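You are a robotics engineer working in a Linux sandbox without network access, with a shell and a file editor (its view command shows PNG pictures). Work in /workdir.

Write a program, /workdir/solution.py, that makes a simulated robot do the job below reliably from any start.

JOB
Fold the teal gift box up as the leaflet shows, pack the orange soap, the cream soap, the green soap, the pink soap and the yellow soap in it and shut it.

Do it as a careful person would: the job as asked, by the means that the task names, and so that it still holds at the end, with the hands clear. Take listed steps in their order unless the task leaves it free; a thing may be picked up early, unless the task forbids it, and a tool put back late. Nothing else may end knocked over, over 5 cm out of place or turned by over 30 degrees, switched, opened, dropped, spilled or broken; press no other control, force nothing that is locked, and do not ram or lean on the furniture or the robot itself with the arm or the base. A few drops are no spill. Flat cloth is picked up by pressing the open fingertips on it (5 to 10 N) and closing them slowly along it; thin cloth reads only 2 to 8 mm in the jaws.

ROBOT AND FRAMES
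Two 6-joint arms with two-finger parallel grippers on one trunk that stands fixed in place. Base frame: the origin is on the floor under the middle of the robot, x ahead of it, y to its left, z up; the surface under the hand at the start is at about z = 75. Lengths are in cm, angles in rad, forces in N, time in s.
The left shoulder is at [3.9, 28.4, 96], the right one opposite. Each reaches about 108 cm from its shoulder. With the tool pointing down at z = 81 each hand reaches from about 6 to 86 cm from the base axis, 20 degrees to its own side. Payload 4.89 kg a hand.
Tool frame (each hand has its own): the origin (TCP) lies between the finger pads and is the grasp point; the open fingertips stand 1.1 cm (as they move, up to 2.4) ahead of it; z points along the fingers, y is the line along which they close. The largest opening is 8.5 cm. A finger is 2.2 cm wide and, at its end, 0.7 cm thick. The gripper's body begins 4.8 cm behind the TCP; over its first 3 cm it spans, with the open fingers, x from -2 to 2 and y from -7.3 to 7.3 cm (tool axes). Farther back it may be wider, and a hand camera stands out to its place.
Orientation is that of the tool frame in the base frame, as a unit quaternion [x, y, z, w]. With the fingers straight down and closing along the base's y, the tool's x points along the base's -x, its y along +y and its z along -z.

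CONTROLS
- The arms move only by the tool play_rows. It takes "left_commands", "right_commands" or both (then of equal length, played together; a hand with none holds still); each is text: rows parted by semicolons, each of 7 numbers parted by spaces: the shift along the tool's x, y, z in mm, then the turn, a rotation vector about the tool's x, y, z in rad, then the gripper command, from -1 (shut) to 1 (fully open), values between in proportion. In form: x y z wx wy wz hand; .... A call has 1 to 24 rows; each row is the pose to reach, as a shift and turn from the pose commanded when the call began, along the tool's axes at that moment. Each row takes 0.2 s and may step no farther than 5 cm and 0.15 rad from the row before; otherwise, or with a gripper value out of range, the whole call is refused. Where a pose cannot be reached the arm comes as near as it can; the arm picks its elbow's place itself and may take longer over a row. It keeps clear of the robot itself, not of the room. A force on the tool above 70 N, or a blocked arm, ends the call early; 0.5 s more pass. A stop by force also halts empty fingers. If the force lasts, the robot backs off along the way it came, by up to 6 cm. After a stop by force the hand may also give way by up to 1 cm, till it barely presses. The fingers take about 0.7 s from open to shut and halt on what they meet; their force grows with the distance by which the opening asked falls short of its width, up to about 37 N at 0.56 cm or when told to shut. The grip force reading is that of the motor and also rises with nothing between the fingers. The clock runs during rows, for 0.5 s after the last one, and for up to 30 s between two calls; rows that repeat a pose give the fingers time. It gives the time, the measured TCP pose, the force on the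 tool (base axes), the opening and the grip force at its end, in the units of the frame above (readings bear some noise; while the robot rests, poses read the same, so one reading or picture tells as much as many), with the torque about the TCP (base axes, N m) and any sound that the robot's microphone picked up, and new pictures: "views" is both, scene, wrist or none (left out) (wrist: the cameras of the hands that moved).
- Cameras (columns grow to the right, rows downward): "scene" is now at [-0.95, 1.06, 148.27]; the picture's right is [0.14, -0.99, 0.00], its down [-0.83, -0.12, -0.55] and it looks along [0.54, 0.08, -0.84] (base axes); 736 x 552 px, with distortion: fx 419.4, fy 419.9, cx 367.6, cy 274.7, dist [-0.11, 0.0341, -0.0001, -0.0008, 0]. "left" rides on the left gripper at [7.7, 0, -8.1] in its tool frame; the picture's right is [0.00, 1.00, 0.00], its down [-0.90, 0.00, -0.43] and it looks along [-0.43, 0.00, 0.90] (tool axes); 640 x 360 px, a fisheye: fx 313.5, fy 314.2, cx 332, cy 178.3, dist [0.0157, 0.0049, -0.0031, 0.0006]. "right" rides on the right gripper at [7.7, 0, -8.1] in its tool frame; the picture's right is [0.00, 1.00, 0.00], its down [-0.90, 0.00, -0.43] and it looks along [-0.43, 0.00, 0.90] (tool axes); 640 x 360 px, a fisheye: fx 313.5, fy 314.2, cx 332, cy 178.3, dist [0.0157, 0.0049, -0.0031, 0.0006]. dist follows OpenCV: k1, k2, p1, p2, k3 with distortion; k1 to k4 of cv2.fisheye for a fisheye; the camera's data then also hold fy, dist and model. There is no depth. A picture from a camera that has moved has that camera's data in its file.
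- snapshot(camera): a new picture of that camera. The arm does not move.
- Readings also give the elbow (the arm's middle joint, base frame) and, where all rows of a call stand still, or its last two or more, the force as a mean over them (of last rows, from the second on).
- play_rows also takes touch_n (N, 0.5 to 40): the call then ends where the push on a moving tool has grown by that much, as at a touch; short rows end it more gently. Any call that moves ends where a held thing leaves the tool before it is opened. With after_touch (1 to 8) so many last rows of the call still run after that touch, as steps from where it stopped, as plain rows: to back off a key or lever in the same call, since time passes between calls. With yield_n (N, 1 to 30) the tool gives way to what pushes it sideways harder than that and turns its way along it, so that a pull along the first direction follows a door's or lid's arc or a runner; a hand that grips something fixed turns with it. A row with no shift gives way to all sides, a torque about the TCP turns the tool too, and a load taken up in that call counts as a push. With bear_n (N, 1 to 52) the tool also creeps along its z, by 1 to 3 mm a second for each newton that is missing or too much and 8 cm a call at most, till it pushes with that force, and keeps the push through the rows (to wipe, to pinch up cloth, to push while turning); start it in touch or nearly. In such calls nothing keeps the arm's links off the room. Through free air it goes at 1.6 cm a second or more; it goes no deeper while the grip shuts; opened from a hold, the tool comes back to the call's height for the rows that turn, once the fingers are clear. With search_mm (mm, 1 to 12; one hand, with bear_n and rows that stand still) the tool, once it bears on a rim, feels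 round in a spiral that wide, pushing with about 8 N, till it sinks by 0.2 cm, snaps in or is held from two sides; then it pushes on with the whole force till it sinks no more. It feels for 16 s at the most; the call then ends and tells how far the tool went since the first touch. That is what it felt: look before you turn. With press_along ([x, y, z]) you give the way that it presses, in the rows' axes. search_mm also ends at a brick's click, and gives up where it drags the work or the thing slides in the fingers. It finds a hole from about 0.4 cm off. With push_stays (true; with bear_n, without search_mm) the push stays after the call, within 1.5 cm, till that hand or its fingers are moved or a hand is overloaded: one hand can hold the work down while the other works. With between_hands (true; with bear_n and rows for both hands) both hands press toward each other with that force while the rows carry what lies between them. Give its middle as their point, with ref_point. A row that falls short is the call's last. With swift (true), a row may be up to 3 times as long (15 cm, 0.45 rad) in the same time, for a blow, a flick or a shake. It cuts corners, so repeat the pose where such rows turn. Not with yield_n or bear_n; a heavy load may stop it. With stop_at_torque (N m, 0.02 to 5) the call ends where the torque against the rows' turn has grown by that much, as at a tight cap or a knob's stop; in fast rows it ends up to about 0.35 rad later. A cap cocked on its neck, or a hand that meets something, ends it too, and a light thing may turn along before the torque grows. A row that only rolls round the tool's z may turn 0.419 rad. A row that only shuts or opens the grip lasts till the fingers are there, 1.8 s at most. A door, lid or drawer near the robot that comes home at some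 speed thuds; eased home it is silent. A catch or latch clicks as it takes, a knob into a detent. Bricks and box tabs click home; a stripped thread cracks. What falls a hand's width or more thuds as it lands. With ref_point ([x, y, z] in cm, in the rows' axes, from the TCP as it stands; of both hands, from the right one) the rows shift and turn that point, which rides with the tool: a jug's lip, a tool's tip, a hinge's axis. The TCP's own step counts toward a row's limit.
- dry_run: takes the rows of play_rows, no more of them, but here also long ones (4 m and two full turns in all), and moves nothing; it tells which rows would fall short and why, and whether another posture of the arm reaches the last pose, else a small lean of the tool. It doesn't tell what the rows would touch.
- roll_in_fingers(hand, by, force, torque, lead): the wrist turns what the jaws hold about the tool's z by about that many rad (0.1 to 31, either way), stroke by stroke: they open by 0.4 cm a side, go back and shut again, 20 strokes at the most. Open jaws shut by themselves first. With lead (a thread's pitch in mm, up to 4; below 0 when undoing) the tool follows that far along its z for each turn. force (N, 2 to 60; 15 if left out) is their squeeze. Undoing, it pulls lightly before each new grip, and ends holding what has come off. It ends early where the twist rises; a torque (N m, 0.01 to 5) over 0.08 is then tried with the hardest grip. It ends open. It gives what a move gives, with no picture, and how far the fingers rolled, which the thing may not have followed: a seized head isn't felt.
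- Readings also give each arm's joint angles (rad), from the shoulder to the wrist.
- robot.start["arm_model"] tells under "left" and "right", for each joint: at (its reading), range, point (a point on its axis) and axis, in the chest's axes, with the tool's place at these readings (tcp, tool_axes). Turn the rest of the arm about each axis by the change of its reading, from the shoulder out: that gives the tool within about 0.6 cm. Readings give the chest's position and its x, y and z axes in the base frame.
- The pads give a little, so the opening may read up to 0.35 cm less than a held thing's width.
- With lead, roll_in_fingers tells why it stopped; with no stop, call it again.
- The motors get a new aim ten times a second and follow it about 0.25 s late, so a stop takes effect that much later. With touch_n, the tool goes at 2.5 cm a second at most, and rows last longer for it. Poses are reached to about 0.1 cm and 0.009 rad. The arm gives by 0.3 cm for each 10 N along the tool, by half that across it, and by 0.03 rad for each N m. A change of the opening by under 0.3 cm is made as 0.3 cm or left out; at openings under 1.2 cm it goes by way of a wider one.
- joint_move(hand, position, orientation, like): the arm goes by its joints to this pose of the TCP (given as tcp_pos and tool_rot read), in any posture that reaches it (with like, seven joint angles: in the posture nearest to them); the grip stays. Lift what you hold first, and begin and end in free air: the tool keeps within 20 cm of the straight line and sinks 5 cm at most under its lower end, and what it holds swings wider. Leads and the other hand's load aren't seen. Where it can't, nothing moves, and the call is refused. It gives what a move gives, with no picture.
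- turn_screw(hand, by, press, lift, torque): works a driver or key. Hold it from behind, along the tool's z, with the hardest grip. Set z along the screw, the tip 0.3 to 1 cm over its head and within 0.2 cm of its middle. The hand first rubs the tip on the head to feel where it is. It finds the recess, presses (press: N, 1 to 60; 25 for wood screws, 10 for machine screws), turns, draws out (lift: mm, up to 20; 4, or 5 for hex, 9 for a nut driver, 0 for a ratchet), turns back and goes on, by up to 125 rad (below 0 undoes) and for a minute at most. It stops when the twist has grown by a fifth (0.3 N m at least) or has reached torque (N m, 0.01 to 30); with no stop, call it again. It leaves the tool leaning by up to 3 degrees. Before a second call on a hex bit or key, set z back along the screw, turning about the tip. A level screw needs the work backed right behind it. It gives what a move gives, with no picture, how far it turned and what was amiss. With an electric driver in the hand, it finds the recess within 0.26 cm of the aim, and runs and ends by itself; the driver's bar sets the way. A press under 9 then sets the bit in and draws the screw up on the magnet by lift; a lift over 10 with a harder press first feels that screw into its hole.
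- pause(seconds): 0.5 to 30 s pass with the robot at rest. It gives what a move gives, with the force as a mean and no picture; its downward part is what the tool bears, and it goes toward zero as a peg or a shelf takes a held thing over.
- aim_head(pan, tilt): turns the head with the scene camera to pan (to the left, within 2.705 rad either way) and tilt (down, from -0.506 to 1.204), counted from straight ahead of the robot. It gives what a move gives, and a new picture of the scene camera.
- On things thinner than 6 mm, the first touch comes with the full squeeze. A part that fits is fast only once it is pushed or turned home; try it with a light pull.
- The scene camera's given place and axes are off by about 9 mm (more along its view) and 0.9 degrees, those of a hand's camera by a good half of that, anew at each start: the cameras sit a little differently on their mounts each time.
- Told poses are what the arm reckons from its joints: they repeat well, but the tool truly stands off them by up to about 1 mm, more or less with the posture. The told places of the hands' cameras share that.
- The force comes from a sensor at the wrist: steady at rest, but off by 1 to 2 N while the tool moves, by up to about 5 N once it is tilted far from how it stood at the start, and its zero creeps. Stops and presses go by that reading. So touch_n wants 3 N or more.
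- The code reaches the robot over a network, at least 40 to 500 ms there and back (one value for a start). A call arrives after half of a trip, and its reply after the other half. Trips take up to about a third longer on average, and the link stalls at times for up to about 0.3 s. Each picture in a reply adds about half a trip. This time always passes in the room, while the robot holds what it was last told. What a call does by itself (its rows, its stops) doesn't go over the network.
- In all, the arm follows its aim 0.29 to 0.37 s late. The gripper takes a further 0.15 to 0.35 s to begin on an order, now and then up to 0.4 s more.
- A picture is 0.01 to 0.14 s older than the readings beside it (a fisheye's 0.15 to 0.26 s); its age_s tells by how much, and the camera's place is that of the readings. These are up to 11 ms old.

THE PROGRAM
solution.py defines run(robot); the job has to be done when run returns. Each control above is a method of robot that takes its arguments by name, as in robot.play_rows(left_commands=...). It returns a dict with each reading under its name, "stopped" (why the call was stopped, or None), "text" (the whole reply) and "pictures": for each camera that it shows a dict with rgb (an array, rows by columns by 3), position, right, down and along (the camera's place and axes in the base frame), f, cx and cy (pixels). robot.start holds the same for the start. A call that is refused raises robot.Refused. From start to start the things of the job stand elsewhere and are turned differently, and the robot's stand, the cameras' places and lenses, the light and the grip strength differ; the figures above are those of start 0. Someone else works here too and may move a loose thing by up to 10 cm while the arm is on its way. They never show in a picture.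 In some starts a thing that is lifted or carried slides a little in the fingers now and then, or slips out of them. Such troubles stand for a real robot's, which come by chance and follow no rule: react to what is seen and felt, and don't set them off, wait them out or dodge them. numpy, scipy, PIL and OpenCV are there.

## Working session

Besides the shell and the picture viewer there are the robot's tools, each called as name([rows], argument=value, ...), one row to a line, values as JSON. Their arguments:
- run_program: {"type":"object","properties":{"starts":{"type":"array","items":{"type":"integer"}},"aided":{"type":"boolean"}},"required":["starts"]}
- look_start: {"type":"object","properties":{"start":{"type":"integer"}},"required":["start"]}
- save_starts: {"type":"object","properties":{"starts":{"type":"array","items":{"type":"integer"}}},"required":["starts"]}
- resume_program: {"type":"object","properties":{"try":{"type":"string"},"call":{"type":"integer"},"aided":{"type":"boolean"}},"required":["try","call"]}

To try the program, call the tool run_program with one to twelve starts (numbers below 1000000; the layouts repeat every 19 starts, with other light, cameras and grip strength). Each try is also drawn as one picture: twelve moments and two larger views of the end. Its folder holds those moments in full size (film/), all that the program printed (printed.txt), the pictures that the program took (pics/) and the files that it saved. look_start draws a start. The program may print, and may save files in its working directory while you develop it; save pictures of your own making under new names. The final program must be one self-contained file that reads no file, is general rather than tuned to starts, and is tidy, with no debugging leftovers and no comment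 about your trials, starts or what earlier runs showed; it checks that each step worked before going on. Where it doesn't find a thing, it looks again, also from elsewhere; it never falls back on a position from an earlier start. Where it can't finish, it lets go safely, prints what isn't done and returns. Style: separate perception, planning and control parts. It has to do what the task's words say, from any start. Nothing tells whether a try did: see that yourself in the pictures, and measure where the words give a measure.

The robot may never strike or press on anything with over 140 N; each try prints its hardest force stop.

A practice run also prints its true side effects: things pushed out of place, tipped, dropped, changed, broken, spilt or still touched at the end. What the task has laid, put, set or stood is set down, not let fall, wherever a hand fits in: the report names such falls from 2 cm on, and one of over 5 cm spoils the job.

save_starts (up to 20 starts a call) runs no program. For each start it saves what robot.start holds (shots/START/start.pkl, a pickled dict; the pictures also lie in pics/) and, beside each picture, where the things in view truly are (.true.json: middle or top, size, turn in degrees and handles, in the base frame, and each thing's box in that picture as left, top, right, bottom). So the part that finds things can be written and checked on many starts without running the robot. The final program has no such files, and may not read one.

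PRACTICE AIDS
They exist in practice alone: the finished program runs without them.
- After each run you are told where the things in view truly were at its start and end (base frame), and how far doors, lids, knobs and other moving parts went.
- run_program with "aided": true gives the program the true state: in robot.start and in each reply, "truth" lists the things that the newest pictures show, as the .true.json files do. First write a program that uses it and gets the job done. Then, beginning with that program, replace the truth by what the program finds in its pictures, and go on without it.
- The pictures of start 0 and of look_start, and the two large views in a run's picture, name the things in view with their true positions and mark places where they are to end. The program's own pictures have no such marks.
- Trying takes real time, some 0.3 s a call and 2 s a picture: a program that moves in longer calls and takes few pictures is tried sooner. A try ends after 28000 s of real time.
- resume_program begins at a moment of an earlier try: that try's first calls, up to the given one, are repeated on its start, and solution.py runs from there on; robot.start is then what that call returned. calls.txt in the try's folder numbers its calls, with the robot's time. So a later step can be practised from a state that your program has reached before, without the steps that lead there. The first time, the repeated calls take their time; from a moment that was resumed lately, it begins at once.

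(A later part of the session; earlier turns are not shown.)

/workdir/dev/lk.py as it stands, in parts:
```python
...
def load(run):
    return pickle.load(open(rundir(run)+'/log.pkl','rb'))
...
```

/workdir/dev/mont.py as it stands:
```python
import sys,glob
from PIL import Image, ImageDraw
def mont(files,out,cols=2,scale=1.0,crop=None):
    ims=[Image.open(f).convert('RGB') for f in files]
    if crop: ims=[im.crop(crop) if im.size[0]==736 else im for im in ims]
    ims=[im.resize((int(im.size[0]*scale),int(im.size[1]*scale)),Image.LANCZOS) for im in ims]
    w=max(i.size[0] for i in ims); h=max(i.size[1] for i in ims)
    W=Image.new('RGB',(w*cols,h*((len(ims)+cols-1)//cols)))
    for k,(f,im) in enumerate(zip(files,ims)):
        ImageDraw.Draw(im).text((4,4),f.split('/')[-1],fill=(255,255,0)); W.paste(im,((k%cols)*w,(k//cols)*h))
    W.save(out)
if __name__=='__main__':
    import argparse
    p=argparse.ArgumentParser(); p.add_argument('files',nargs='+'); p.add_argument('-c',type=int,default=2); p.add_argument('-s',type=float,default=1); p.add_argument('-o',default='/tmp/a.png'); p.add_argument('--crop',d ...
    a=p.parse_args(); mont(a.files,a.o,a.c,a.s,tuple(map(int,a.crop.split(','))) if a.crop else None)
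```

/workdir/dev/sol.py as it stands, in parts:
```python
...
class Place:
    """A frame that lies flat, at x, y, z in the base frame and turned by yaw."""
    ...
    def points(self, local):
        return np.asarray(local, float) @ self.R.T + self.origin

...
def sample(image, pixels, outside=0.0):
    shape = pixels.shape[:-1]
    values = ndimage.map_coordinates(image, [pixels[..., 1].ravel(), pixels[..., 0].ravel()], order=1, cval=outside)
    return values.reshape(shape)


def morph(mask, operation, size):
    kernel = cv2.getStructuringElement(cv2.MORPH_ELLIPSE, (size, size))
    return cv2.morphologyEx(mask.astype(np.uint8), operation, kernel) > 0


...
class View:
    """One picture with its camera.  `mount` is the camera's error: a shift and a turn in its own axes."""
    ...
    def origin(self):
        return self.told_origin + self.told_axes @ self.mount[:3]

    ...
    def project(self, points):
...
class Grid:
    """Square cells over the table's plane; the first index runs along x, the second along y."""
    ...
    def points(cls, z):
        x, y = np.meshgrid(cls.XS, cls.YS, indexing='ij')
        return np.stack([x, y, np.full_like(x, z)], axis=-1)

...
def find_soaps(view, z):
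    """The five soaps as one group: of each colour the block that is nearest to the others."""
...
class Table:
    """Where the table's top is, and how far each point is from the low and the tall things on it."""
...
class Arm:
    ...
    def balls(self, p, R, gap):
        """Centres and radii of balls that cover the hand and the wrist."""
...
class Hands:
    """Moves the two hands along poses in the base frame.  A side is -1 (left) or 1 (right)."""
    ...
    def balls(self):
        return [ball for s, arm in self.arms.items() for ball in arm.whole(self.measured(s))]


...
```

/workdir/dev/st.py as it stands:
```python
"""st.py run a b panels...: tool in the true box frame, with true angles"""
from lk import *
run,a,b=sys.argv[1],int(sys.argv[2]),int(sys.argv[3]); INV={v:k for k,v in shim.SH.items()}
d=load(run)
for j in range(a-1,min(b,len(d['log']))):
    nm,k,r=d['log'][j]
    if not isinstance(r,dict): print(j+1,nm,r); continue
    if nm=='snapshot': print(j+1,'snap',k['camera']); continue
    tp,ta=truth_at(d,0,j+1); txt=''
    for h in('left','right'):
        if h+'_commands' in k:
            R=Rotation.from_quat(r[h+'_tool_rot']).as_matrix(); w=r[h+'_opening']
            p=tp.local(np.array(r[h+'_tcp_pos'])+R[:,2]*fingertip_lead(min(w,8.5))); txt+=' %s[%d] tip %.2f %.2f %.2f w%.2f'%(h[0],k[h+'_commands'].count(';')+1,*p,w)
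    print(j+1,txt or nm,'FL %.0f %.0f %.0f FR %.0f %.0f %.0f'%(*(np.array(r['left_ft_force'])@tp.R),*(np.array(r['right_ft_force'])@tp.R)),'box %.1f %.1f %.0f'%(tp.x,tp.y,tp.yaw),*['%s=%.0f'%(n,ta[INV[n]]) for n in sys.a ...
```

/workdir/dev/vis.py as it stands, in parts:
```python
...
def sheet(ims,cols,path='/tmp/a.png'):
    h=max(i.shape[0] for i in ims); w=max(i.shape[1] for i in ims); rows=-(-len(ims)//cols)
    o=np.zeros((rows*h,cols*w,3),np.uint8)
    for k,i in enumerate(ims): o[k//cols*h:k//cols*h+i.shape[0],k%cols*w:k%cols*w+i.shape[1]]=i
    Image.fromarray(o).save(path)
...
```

View /tmp/a.png

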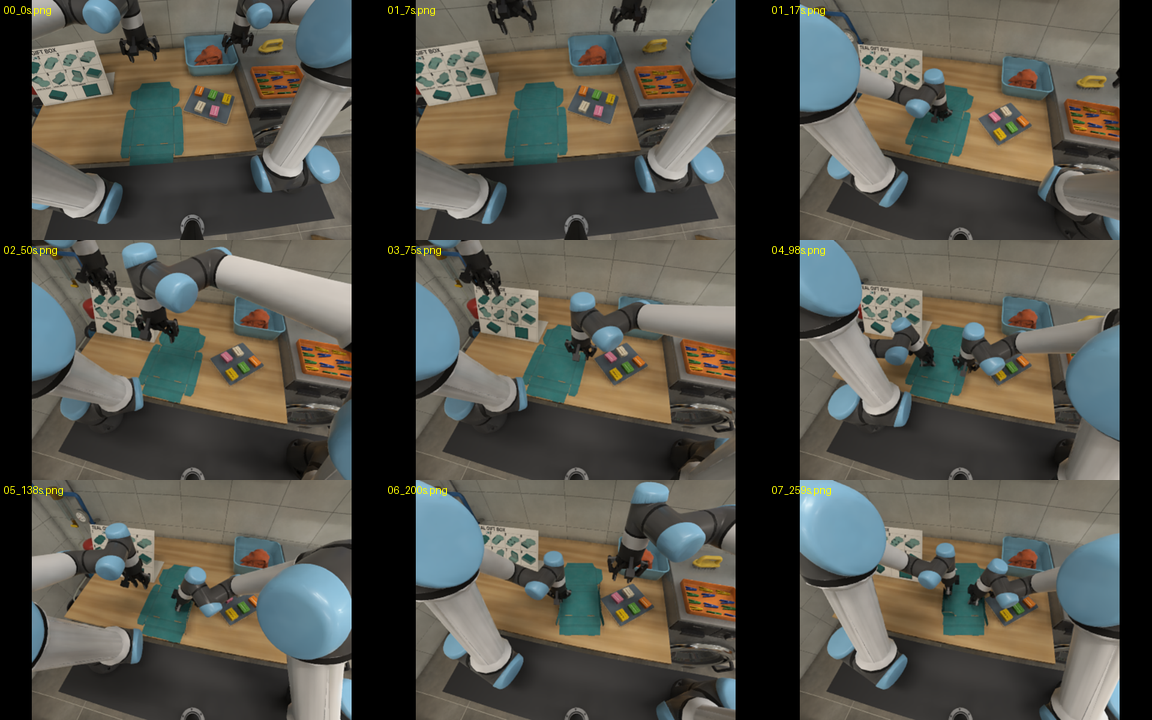

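```bash
cd /workdir/dev; python3 st.py 055_start18 62 72 | cut -c1-150; python3 - <<'E'
from lk import *
d=load('055_start3')
ims=[np.asarray(d['log'][j-1][2]['pictures']['right']['rgb']) for j in(375,377,379,450)]
sheet(ims,2,'/tmp/b.png')
for j in (375,379):
    v=View('right',d['log'][j-1][2]['pictures']['right'],np.zeros(6))
    p=v.project(np.array([[39.9,13.1,77.5]]))[0].astype(int); print(p, v.rgb[p[1],p[0]], v.red[p[1],p[0]], v.blue[p[1],p[0]])
E
```

```text
62  l[9] tip -10.87 -0.12 4.47 w3.16 FL -0 1 -0 FR 8 -0 29 box 38.6 21.5 -92  
63  l[7] tip -14.17 -0.17 14.08 w4.50 FL 0 0 -0 FR 7 0 29 box 38.6 21.5 -92  
64 snap left
65  r[19] tip 28.87 2.45 28.08 w4.53 FL 0 0 0 FR -0 -0 -0 box 38.5 21.5 -92  
66  l[4] tip -10.72 0.08 10.98 w3.97 FL 0 -0 0 FR 0 0 -0 box 38.5 21.5 -92  
67 snap left
68  l[6] tip -10.68 0.05 2.18 w3.97 FL 0 0 0 FR -0 -0 -0 box 38.5 21.5 -92  
69  l[1] tip -10.68 0.02 1.98 w0.28 FL 0 0 0 FR -0 -0 -1 box 38.5 21.5 -92  
70  l[15] tip -10.64 -0.02 1.98 w0.31 FL -4 1 0 FR -0 -0 -0 box 43.7 9.1 -79  
71  l[1] tip -10.57 -0.02 2.02 w2.48 FL -0 0 -0 FR -0 0 -0 box 43.7 9.1 -79  
72  l[5] tip -10.58 -0.02 12.95 w2.48 FL 0 0 -1 FR -0 0 -1 box 43.7 9.1 -79  
[333 144] [200.11317  162.12451   16.131443] 0.21051842 -2.3075943
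[335 143] [198.24326  161.47328   19.944294] 0.20515512 -2.0913966
```

View /tmp/b.png

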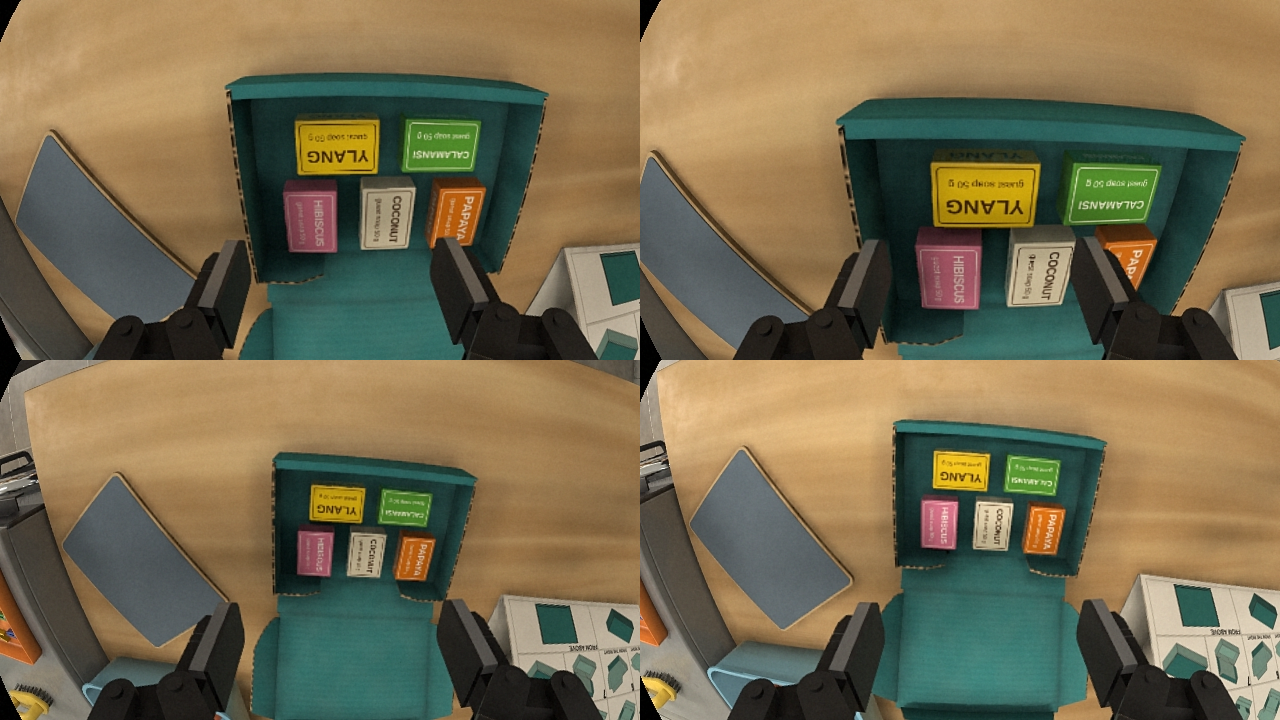

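```bash
cd /workdir/dev; python3 - <<'E'
from lk import *
d=load('055_start3')
ims=[]
for j in (375,377,379):
    v=View('right',d['log'][j-1][2]['pictures']['right'],np.zeros(6))
    (a,b),(c,e)=SOAP_COLOURS['yellow']
    m=(v.red>a)&(v.red<b)&(v.blue>c)&(v.blue<e)
    m2=morph(morph(m,cv2.MORPH_OPEN,3),cv2.MORPH_CLOSE,7)
    im=np.asarray(v.data['rgb']).copy(); im[m2]=(255,0,0); im[m&m2]=(255,255,255)
    ims.append(cv2.resize(im[60:300,200:520],None,fx=1.3,fy=1.3))
d=load('055_start16')
print(d['start']['right_tcp_pos'],d['start']['right_elbow'],d['log'][1][2]['right_elbow'],d['log'][1][2]['text'][:500])
sheet(ims,3,'/tmp/b.png')
E
ls ../runs/055_start16/film; python3 mont.py /tmp/b.png ../runs/055_start16/film.png -c 1 -s 0.8
```

```text
[65.26, -28.2, 96.43] [19.41, -41.21, 136.3] [16.29, -41.19, 137.17] time: 3.6
left_tcp_pos: [53.96, 14.99, 113.03]
left_tool_rot: [0.0, 1.0, 0.0, 0.0]
left_ft_force: [0.5, -0.1, -0.2]
left_moment: [0.03, 0.07, -0.03]
left_opening: 8.52
left_grip_force: 0.0
left_joint angles: [0.265, 0.099, 0.0, 1.497, 1.597, 1.571, 0.267]
left_elbow: [9.92, 40.22, 138.32]
right_tcp_pos: [65.04, -28.26, 108.35]
right_tool_rot: [0.0, 1.0, 0.0, -0.002]
right_ft_force: [0.5, -0.2, -0.5]
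right_moment: [0.02, 0.07, -0.04]
right_opening: 8.52
right_grip_force: 0.0
right_joint angles: [
00_0s.png
01_7s.png
02_7s.png
03_12s.png
04_18s.png
05_18s.png
06_23s.png
07_23s.png
08_29s.png
09_35s.png
10_35s.png
11_39s.png
```

View /tmp/a.png

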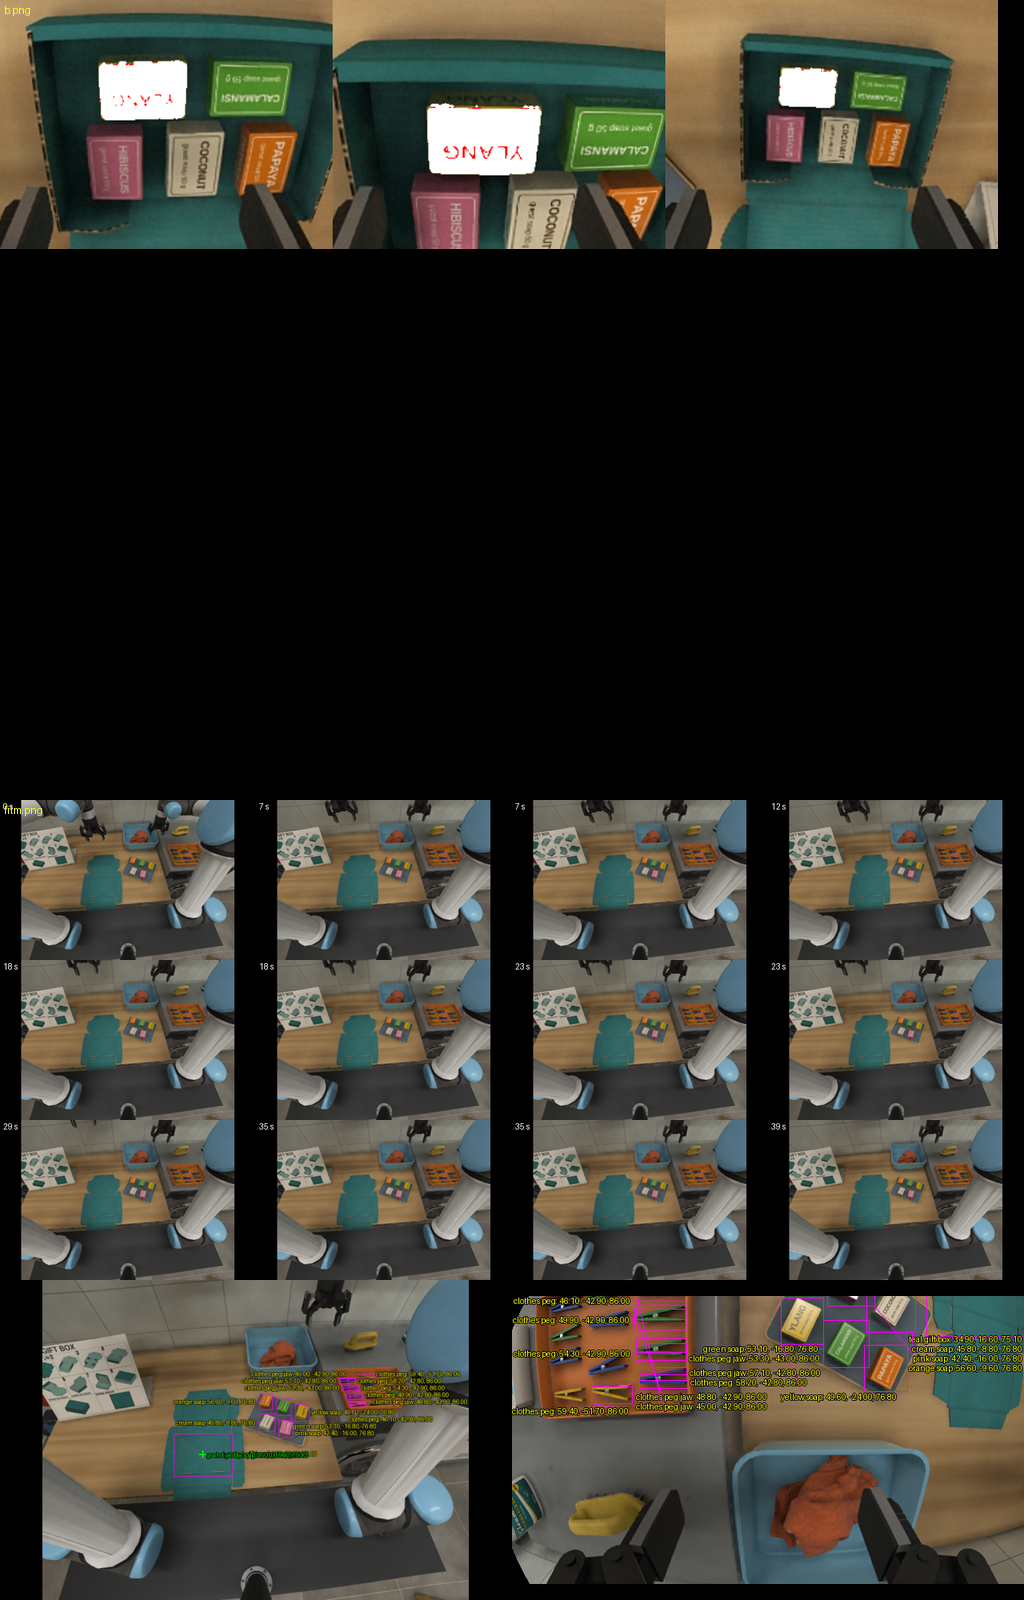

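```bash
cd /workdir; cp solution.py /tmp/wrapper.py; cat > solution.py <<'E'
def run(robot):
    robot.aim_head(pan=0.0, tilt=0.15)
E
cd dev; cat maps.py | head -30; python3 - <<'E'
from lk import *
d=load('055_start18')
for j in range(20,30): print(j+1,d['log'][j][0],d['log'][j][1].get('camera'))
L=d['looks'][0]
n=[j for j in range(35) if d['log'][j][1].get('camera')=='scene'][-1]
v=View('scene',d['log'][n][2]['pictures']['scene'],L['mounts']['scene']); r=d['log'][n-1][2]
class R: start=d['start']
H=Hands(R); H.reply=r
place=Place(*L['place']); soaps=find_soaps(v,place.z+BOARD_HEIGHT); print({k:s.place.origin.round(1) for k,s in soaps.items()})
T=Table(v,place,soaps.values(),H.balls())
cells=Grid.points(75.); px=v.project(cells); top=np.stack([sample(np.asarray(v.data['rgb'])[...,c].astype(np.float32),px) for c in range(3)],-1).astype(np.uint8)
o=top.copy(); o[T.low<0]=(o[T.low<0]*.5+(127,0,0)); o[T.tall<0]=(o[T.tall<0]*.5+(0,0,127))
sheet([cv2.resize(x[::-1,::-1],None,fx=2.2,fy=2.2) for x in(top,o)],2)
E
```

```text
import sys; sys.path.insert(0,'dev')
from cam import *
ims=[]
for s in range(19):
    c=load(f'shots/{s}/pics/000_scene.png'); res=2.6
    im=rectify(c,[110,80,75],[0,-1,0],[-1,0,0],140,100,res).copy()
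    P=lambda x,y:(int((80-y)*res),int((110-x)*res))
    for x in range(20,110,20): cv2.line(im,P(x,80),P(x,-60),(255,255,255),1); cv2.putText(im,str(x),P(x,79),0,.35,(255,0,0))
    for y in range(-40,80,20): cv2.line(im,P(10,y),P(110,y),(255,255,255),1); cv2.putText(im,str(y),P(12,y),0,.35,(255,0,0))
    cv2.putText(im,str(s),(150,20),0,.8,(255,255,0),2)
    ims.append(im)
ims.append(ims[0]*0)
Image.fromarray(np.vstack([np.hstack(ims[i:i+4]) for i in range(0,20,4)])).save('/tmp/a.png')
import pickle
for s in range(19):
    T={}
    for cam in('scene','left','right'):
        for t in json.load(open(f'shots/{s}/pics/000_{cam}.true.json'))['things']: T[t['name']]=t
    print(s,*['%s %s %s'%(n[-7:],T[n]['centre'][:2],T[n]['yaw']) for n in('teal gift box','soap board','gift box leaflet') if n in T], [n for n in T if not any(k in n for k in('soap','peg','gift'))])
print(T.get('soap board'),T.get('gift box leaflet'))
21 snapshot right
22 play_rows None
23 snapshot right
24 play_rows None
25 snapshot right
26 play_rows None
27 play_rows None
28 snapshot scene
29 play_rows None
30 play_rows None
{'orange': array([ 50.6, -23.2,  75.7]), 'cream': array([ 55.7, -13.4,  75.7]), 'green': array([ 45.4, -17.1,  75.7]), 'pink': array([50.3, -7.3, 75.7]), 'yellow': array([ 40.1, -11. ,  75.7])}
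```

View /tmp/a.png

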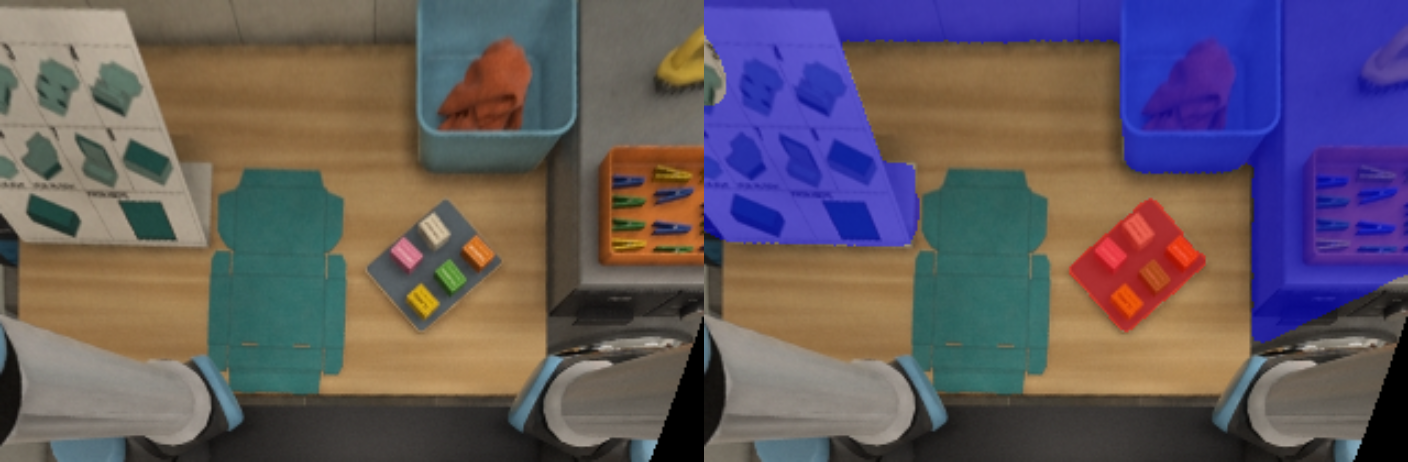

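run_program(starts=[16,18,9,14], aided=true)

```text
start 16: the program ran to its end; ended at 2 s after 1 calls; force stops 0; side effects: none; picture: runs/056_start16/film.png
truly, at the start (base frame, cm): teal gift box middle [34.9, 16.6, 75.1], turned -91.0 degrees; orange soap middle [56.6, -9.6, 76.8], turned 157.0 degrees; teal gift box inside top [35.1, 16.6, 75.3], turned -91.0 degrees; cream soap middle [45.8, -8.8, 76.8], turned 150.0 degrees; green soap middle [53.1, -16.8, 76.8], turned 152.0 degrees; pink soap middle [42.4, -16.0, 76.8], turned 159.0 degrees; yellow soap middle [49.6, -24.0, 76.8], turned 155.0 degrees; clothes peg middle [58.2, -42.8, 86.0], turned -89.0 degrees; clothes peg jaw middle [57.1, -42.8, 86.0], turned to -0.0 degrees (shut 0.0, open 18.0); clothes peg middle [54.3, -42.9, 86.0], turned -91.0 degrees; clothes peg jaw middle [53.3, -43.0, 86.0], turned to -0.0 degrees (shut 0.0, open 18.0); clothes peg middle [49.9, -42.9, 86.0], turned -92.0 degrees; clothes peg jaw middle [48.8, -42.9, 86.0], turned to -0.0 degrees (shut 0.0, open 18.0); clothes peg middle [46.1, -42.9, 86.0], turned -89.0 degrees; clothes peg middle [59.4, -51.7, 86.0], turned -98.0 degrees; small orange t-shirt middle [82.9, -19.6, 78.6], its own corners (two of the hem, then the upper outer ends) [[91.5, -18.2, 75.6], [83.7, -20.0, 75.5], [78.1, -9.7, 75.5], [88.6, -27.0, 75.5]], the middle of its top edge [73.9, -16.8, 75.6], 21% lying open
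truly, at the end (base frame, cm): teal gift box middle [34.9, 16.6, 75.1], turned -91.0 degrees; orange soap middle [56.6, -9.6, 76.8], turned 157.0 degrees; teal gift box inside top [35.1, 16.6, 75.3], turned -91.0 degrees; cream soap middle [45.8, -8.8, 76.8], turned 150.0 degrees; green soap middle [53.1, -16.8, 76.8], turned 152.0 degrees; pink soap middle [42.4, -16.0, 76.8], turned 159.0 degrees; yellow soap middle [49.6, -24.0, 76.8], turned 155.0 degrees; clothes peg middle [58.2, -42.8, 86.0], turned -89.0 degrees; clothes peg jaw middle [57.1, -42.8, 86.0], turned to -0.0 degrees (shut 0.0, open 18.0); clothes peg middle [54.3, -42.9, 86.0], turned -91.0 degrees; clothes peg jaw middle [53.3, -43.0, 86.0], turned to -0.0 degrees (shut 0.0, open 18.0); clothes peg middle [49.9, -42.9, 86.0], turned -92.0 degrees; clothes peg jaw middle [48.8, -42.9, 86.0], turned to -0.0 degrees (shut 0.0, open 18.0); clothes peg middle [46.1, -42.9, 86.0], turned -89.0 degrees; clothes peg middle [59.4, -51.7, 86.0], turned -98.0 degrees; small orange t-shirt middle [82.9, -19.6, 78.6], its own corners (two of the hem, then the upper outer ends) [[91.5, -18.2, 75.6], [83.7, -20.0, 75.5], [78.1, -9.7, 75.5], [88.6, -27.0, 75.5]], the middle of its top edge [73.9, -16.8, 75.6], 21% lying open
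truly, parts that move: clothes peg jaw turns from 0 (shut) to 18 (open) degrees: -0 at the start, -0 to -0 on the way, -0 at the end; clothes peg jaw turns from 0 (shut) to 18 (open) degrees: -0 at the start, -0 to -0 on the way, -0 at the end; clothes peg jaw turns from 0 (shut) to 18 (open) degrees: -0 at the start, -0 to -0 on the way, -0 at the end

start 18: the program ran to its end; ended at 2 s after 1 calls; force stops 0; side effects: none; picture: runs/056_start18/film.png
truly, at the start (base frame, cm): teal gift box middle [38.7, 21.8, 75.1], turned -92.0 degrees; orange soap middle [50.4, -22.7, 76.8], turned 44.0 degrees; teal gift box inside top [38.9, 21.8, 75.3], turned -92.0 degrees; cream soap middle [55.3, -13.1, 76.8], turned 37.0 degrees; green soap middle [45.1, -16.7, 76.8], turned 39.0 degrees; pink soap middle [50.0, -7.1, 76.8], turned 46.0 degrees; yellow soap middle [39.9, -10.7, 76.8], turned 42.0 degrees; teal gift box lid middle [59.3, 21.2, 75.1], turned to 0.0 degrees (shut 90.0, open 0.0); teal gift box lid flap middle [68.9, 20.9, 75.1], turned to 0.0 degrees (shut 90.0, open 0.0); teal gift box left lid wing middle [60.0, 33.2, 75.1], turned to 0.0 degrees (shut 90.0, open 0.0); teal gift box back wall middle [49.3, 21.5, 75.1], turned to -0.0 degrees (shut 90.0, open 0.0); teal gift box right lid wing middle [59.2, 9.1, 75.1], turned to 0.0 degrees (shut 90.0, open 0.0); clothes peg middle [49.9, -47.9, 86.0], turned -92.0 degrees; clothes peg jaw middle [48.8, -47.9, 86.0], turned to -0.0 degrees (shut 0.0, open 18.0); clothes peg jaw middle [53.3, -48.0, 86.0], turned to -0.0 degrees (shut 0.0, open 18.0); soap board middle [48.9, -13.4, 75.4], turned 41.0 degrees
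truly, at the end (base frame, cm): teal gift box middle [38.7, 21.8, 75.1], turned -92.0 degrees; orange soap middle [50.4, -22.7, 76.8], turned 44.0 degrees; teal gift box inside top [38.9, 21.8, 75.3], turned -92.0 degrees; cream soap middle [55.3, -13.1, 76.8], turned 37.0 degrees; green soap middle [45.1, -16.7, 76.8], turned 39.0 degrees; pink soap middle [50.0, -7.1, 76.8], turned 46.0 degrees; yellow soap middle [39.9, -10.7, 76.8], turned 42.0 degrees; teal gift box lid middle [59.3, 21.2, 75.1], turned to 0.0 degrees (shut 90.0, open 0.0); teal gift box lid flap middle [68.9, 20.9, 75.1], turned to 0.0 degrees (shut 90.0, open 0.0); teal gift box left lid wing middle [60.0, 33.2, 75.1], turned to 0.0 degrees (shut 90.0, open 0.0); teal gift box back wall middle [49.3, 21.5, 75.1], turned to -0.0 degrees (shut 90.0, open 0.0); teal gift box right lid wing middle [59.2, 9.1, 75.1], turned to 0.0 degrees (shut 90.0, open 0.0); clothes peg middle [49.9, -47.9, 86.0], turned -92.0 degrees; clothes peg jaw middle [48.8, -47.9, 86.0], turned to -0.0 degrees (shut 0.0, open 18.0); clothes peg jaw middle [53.3, -48.0, 86.0], turned to -0.0 degrees (shut 0.0, open 18.0); soap board middle [48.9, -13.4, 75.4], turned 41.0 degrees
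truly, parts that move: teal gift box lid turns from 90 (shut) to 0 (open) degrees: 0 at the start, 0 to 0 on the way, 0 at the end; teal gift box lid flap turns from 90 (shut) to 0 (open) degrees: 0 at the start, 0 to 0 on the way, 0 at the end; teal gift box left lid wing turns from 90 (shut) to 0 (open) degrees: 0 at the start, 0 to 0 on the way, 0 at the end; teal gift box back wall turns from 90 (shut) to 0 (open) degrees: -0 at the start, -0 to -0 on the way, -0 at the end; teal gift box right lid wing turns from 90 (shut) to 0 (open) degrees: 0 at the start, 0 to 0 on the way, 0 at the end; clothes peg jaw turns from 0 (shut) to 18 (open) degrees: -0 at the start, -0 to -0 on the way, -0 at the end; clothes peg jaw turns from 0 (shut) to 18 (open) degrees: -0 at the start, -0 to -0 on the way, -0 at the end

start 9: the program ran to its end; ended at 2 s after 1 calls; force stops 0; side effects: none; picture: runs/056_start9/film.png
truly, at the start (base frame, cm): teal gift box middle [38.3, 15.4, 75.1], turned -92.0 degrees; orange soap middle [33.7, -27.9, 76.8], turned -5.0 degrees; teal gift box inside top [38.5, 15.4, 75.3], turned -92.0 degrees; cream soap middle [44.2, -25.3, 76.8], turned -12.0 degrees; green soap middle [34.8, -20.0, 76.8], turned -10.0 degrees; pink soap middle [45.3, -17.4, 76.8], turned -3.0 degrees; yellow soap middle [35.9, -12.0, 76.8], turned -7.0 degrees; teal gift box lid flap middle [68.5, 14.5, 75.1], turned to 0.0 degrees (shut 90.0, open 0.0); teal gift box lid middle [58.9, 14.8, 75.1], turned to 0.0 degrees (shut 90.0, open 0.0); clothes peg middle [58.2, -52.8, 86.0], turned -89.0 degrees; clothes peg jaw middle [57.2, -52.8, 86.0], turned to -0.0 degrees (shut 0.0, open 18.0); clothes peg middle [54.4, -52.9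, 86.0], turned -91.0 degrees; clothes peg jaw middle [53.3, -52.9, 86.0], turned to -0.0 degrees (shut 0.0, open 18.0); teal gift box right lid wing middle [58.9, 2.7, 75.1], turned to 0.0 degrees (shut 90.0, open 0.0); teal gift box left lid wing middle [59.6, 26.8, 75.1], turned to 0.0 degrees (shut 90.0, open 0.0); clothes peg middle [49.9, -52.9, 86.0], turned -92.0 degrees
truly, at the end (base frame, cm): teal gift box middle [38.3, 15.4, 75.1], turned -92.0 degrees; orange soap middle [33.7, -27.9, 76.8], turned -5.0 degrees; teal gift box inside top [38.5, 15.4, 75.3], turned -92.0 degrees; cream soap middle [44.2, -25.3, 76.8], turned -12.0 degrees; green soap middle [34.8, -20.0, 76.8], turned -10.0 degrees; pink soap middle [45.3, -17.4, 76.8], turned -3.0 degrees; yellow soap middle [35.9, -12.0, 76.8], turned -7.0 degrees; teal gift box lid flap middle [68.5, 14.5, 75.1], turned to 0.0 degrees (shut 90.0, open 0.0); teal gift box lid middle [58.9, 14.8, 75.1], turned to 0.0 degrees (shut 90.0, open 0.0); clothes peg middle [58.2, -52.8, 86.0], turned -89.0 degrees; clothes peg jaw middle [57.2, -52.8, 86.0], turned to -0.0 degrees (shut 0.0, open 18.0); clothes peg middle [54.4, -52.9, 86.0], turned -91.0 degrees; clothes peg jaw middle [53.3, -52.9, 86.0], turned to -0.0 degrees (shut 0.0, open 18.0); teal gift box right lid wing middle [58.9, 2.7, 75.1], turned to 0.0 degrees (shut 90.0, open 0.0); teal gift box left lid wing middle [59.6, 26.8, 75.1], turned to 0.0 degrees (shut 90.0, open 0.0); clothes peg middle [49.9, -52.9, 86.0], turned -92.0 degrees
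truly, parts that move: teal gift box lid flap turns from 90 (shut) to 0 (open) degrees: 0 at the start, 0 to 0 on the way, 0 at the end; teal gift box lid turns from 90 (shut) to 0 (open) degrees: 0 at the start, 0 to 0 on the way, 0 at the end; clothes peg jaw turns from 0 (shut) to 18 (open) degrees: -0 at the start, -0 to -0 on the way, -0 at the end; clothes peg jaw turns from 0 (shut) to 18 (open) degrees: -0 at the start, -0 to -0 on the way, -0 at the end; teal gift box right lid wing turns from 90 (shut) to 0 (open) degrees: 0 at the start, 0 to 0 on the way, 0 at the end; teal gift box left lid wing turns from 90 (shut) to 0 (open) degrees: 0 at the start, 0 to 0 on the way, 0 at the end

start 14: the program ran to its end; ended at 2 s after 1 calls; force stops 0; side effects: none; picture: runs/056_start14/film.png
truly, at the start (base frame, cm): teal gift box middle [38.0, 12.3, 75.1], turned -79.0 degrees; orange soap middle [42.3, -20.0, 76.8], turned -108.0 degrees; teal gift box inside top [38.2, 12.3, 75.3], turned -79.0 degrees; cream soap middle [42.4, -30.8, 76.8], turned -115.0 degrees; green soap middle [49.8, -23.0, 76.8], turned -113.0 degrees; pink soap middle [49.9, -33.7, 76.8], turned -106.0 degrees; yellow soap middle [57.2, -25.9, 76.8], turned -110.0 degrees; clothes peg jaw middle [50.0, -52.9, 86.0], turned to -0.0 degrees (shut 0.0, open 18.0); clothes peg middle [51.1, -52.9, 86.0], turned -89.0 degrees; clothes peg jaw middle [53.9, -52.9, 86.0], turned to -0.0 degrees (shut 0.0, open 18.0); clothes peg middle [54.9, -52.9, 86.0], turned -92.0 degrees; clothes peg jaw middle [58.3, -52.9, 86.0], turned to -0.0 degrees (shut 0.0, open 18.0); clothes peg middle [59.4, -52.9, 86.0], turned -91.0 degrees; clothes peg jaw middle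 [62.2, -52.8, 86.0], turned to -0.0 degrees (shut 0.0, open 18.0); clothes peg middle [63.2, -52.7, 86.0], turned -89.0 degrees; clothes peg jaw middle [48.8, -61.9, 86.0], turned to -0.0 degrees (shut 0.0, open 18.0)
truly, at the end (base frame, cm): teal gift box middle [38.0, 12.3, 75.1], turned -79.0 degrees; orange soap middle [42.3, -20.0, 76.8], turned -108.0 degrees; teal gift box inside top [38.2, 12.3, 75.3], turned -79.0 degrees; cream soap middle [42.4, -30.8, 76.8], turned -115.0 degrees; green soap middle [49.8, -23.0, 76.8], turned -113.0 degrees; pink soap middle [49.9, -33.7, 76.8], turned -106.0 degrees; yellow soap middle [57.2, -25.9, 76.8], turned -110.0 degrees; clothes peg jaw middle [50.0, -52.9, 86.0], turned to -0.0 degrees (shut 0.0, open 18.0); clothes peg middle [51.1, -52.9, 86.0], turned -89.0 degrees; clothes peg jaw middle [53.9, -52.9, 86.0], turned to -0.0 degrees (shut 0.0, open 18.0); clothes peg middle [54.9, -52.9, 86.0], turned -92.0 degrees; clothes peg jaw middle [58.3, -52.9, 86.0], turned to -0.0 degrees (shut 0.0, open 18.0); clothes peg middle [59.4, -52.9, 86.0], turned -91.0 degrees; clothes peg jaw middle [62.2, -52.8, 86.0], turned to -0.0 degrees (shut 0.0, open 18.0); clothes peg middle [63.2, -52.7, 86.0], turned -89.0 degrees; clothes peg jaw middle [48.8, -61.9, 86.0], turned to -0.0 degrees (shut 0.0, open 18.0)
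truly, parts that move: clothes peg jaw turns from 0 (shut) to 18 (open) degrees: -0 at the start, -0 to -0 on the way, -0 at the end; clothes peg jaw turns from 0 (shut) to 18 (open) degrees: -0 at the start, -0 to -0 on the way, -0 at the end; clothes peg jaw turns from 0 (shut) to 18 (open) degrees: -0 at the start, -0 to -0 on the way, -0 at the end; clothes peg jaw turns from 0 (shut) to 18 (open) degrees: -0 at the start, -0 to -0 on the way, -0 at the end; clothes peg jaw turns from 0 (shut) to 18 (open) degrees: -0 at the start, -0 to -0 on the way, -0 at the end
```

```bash
cd /workdir; cp /tmp/wrapper.py solution.py; ls runs/056_start16/pics; cd dev; python3 mont.py ../runs/056_start{16,18,9,14}/pics/001*scene.png -c 2 -s 0.85; python3 - <<'E'
from lk import *
import mock
E
```

```text
000_left.json
000_left.png
000_right.json
000_right.png
000_scene.json
000_scene.png
001_scene.json
001_scene.png
```

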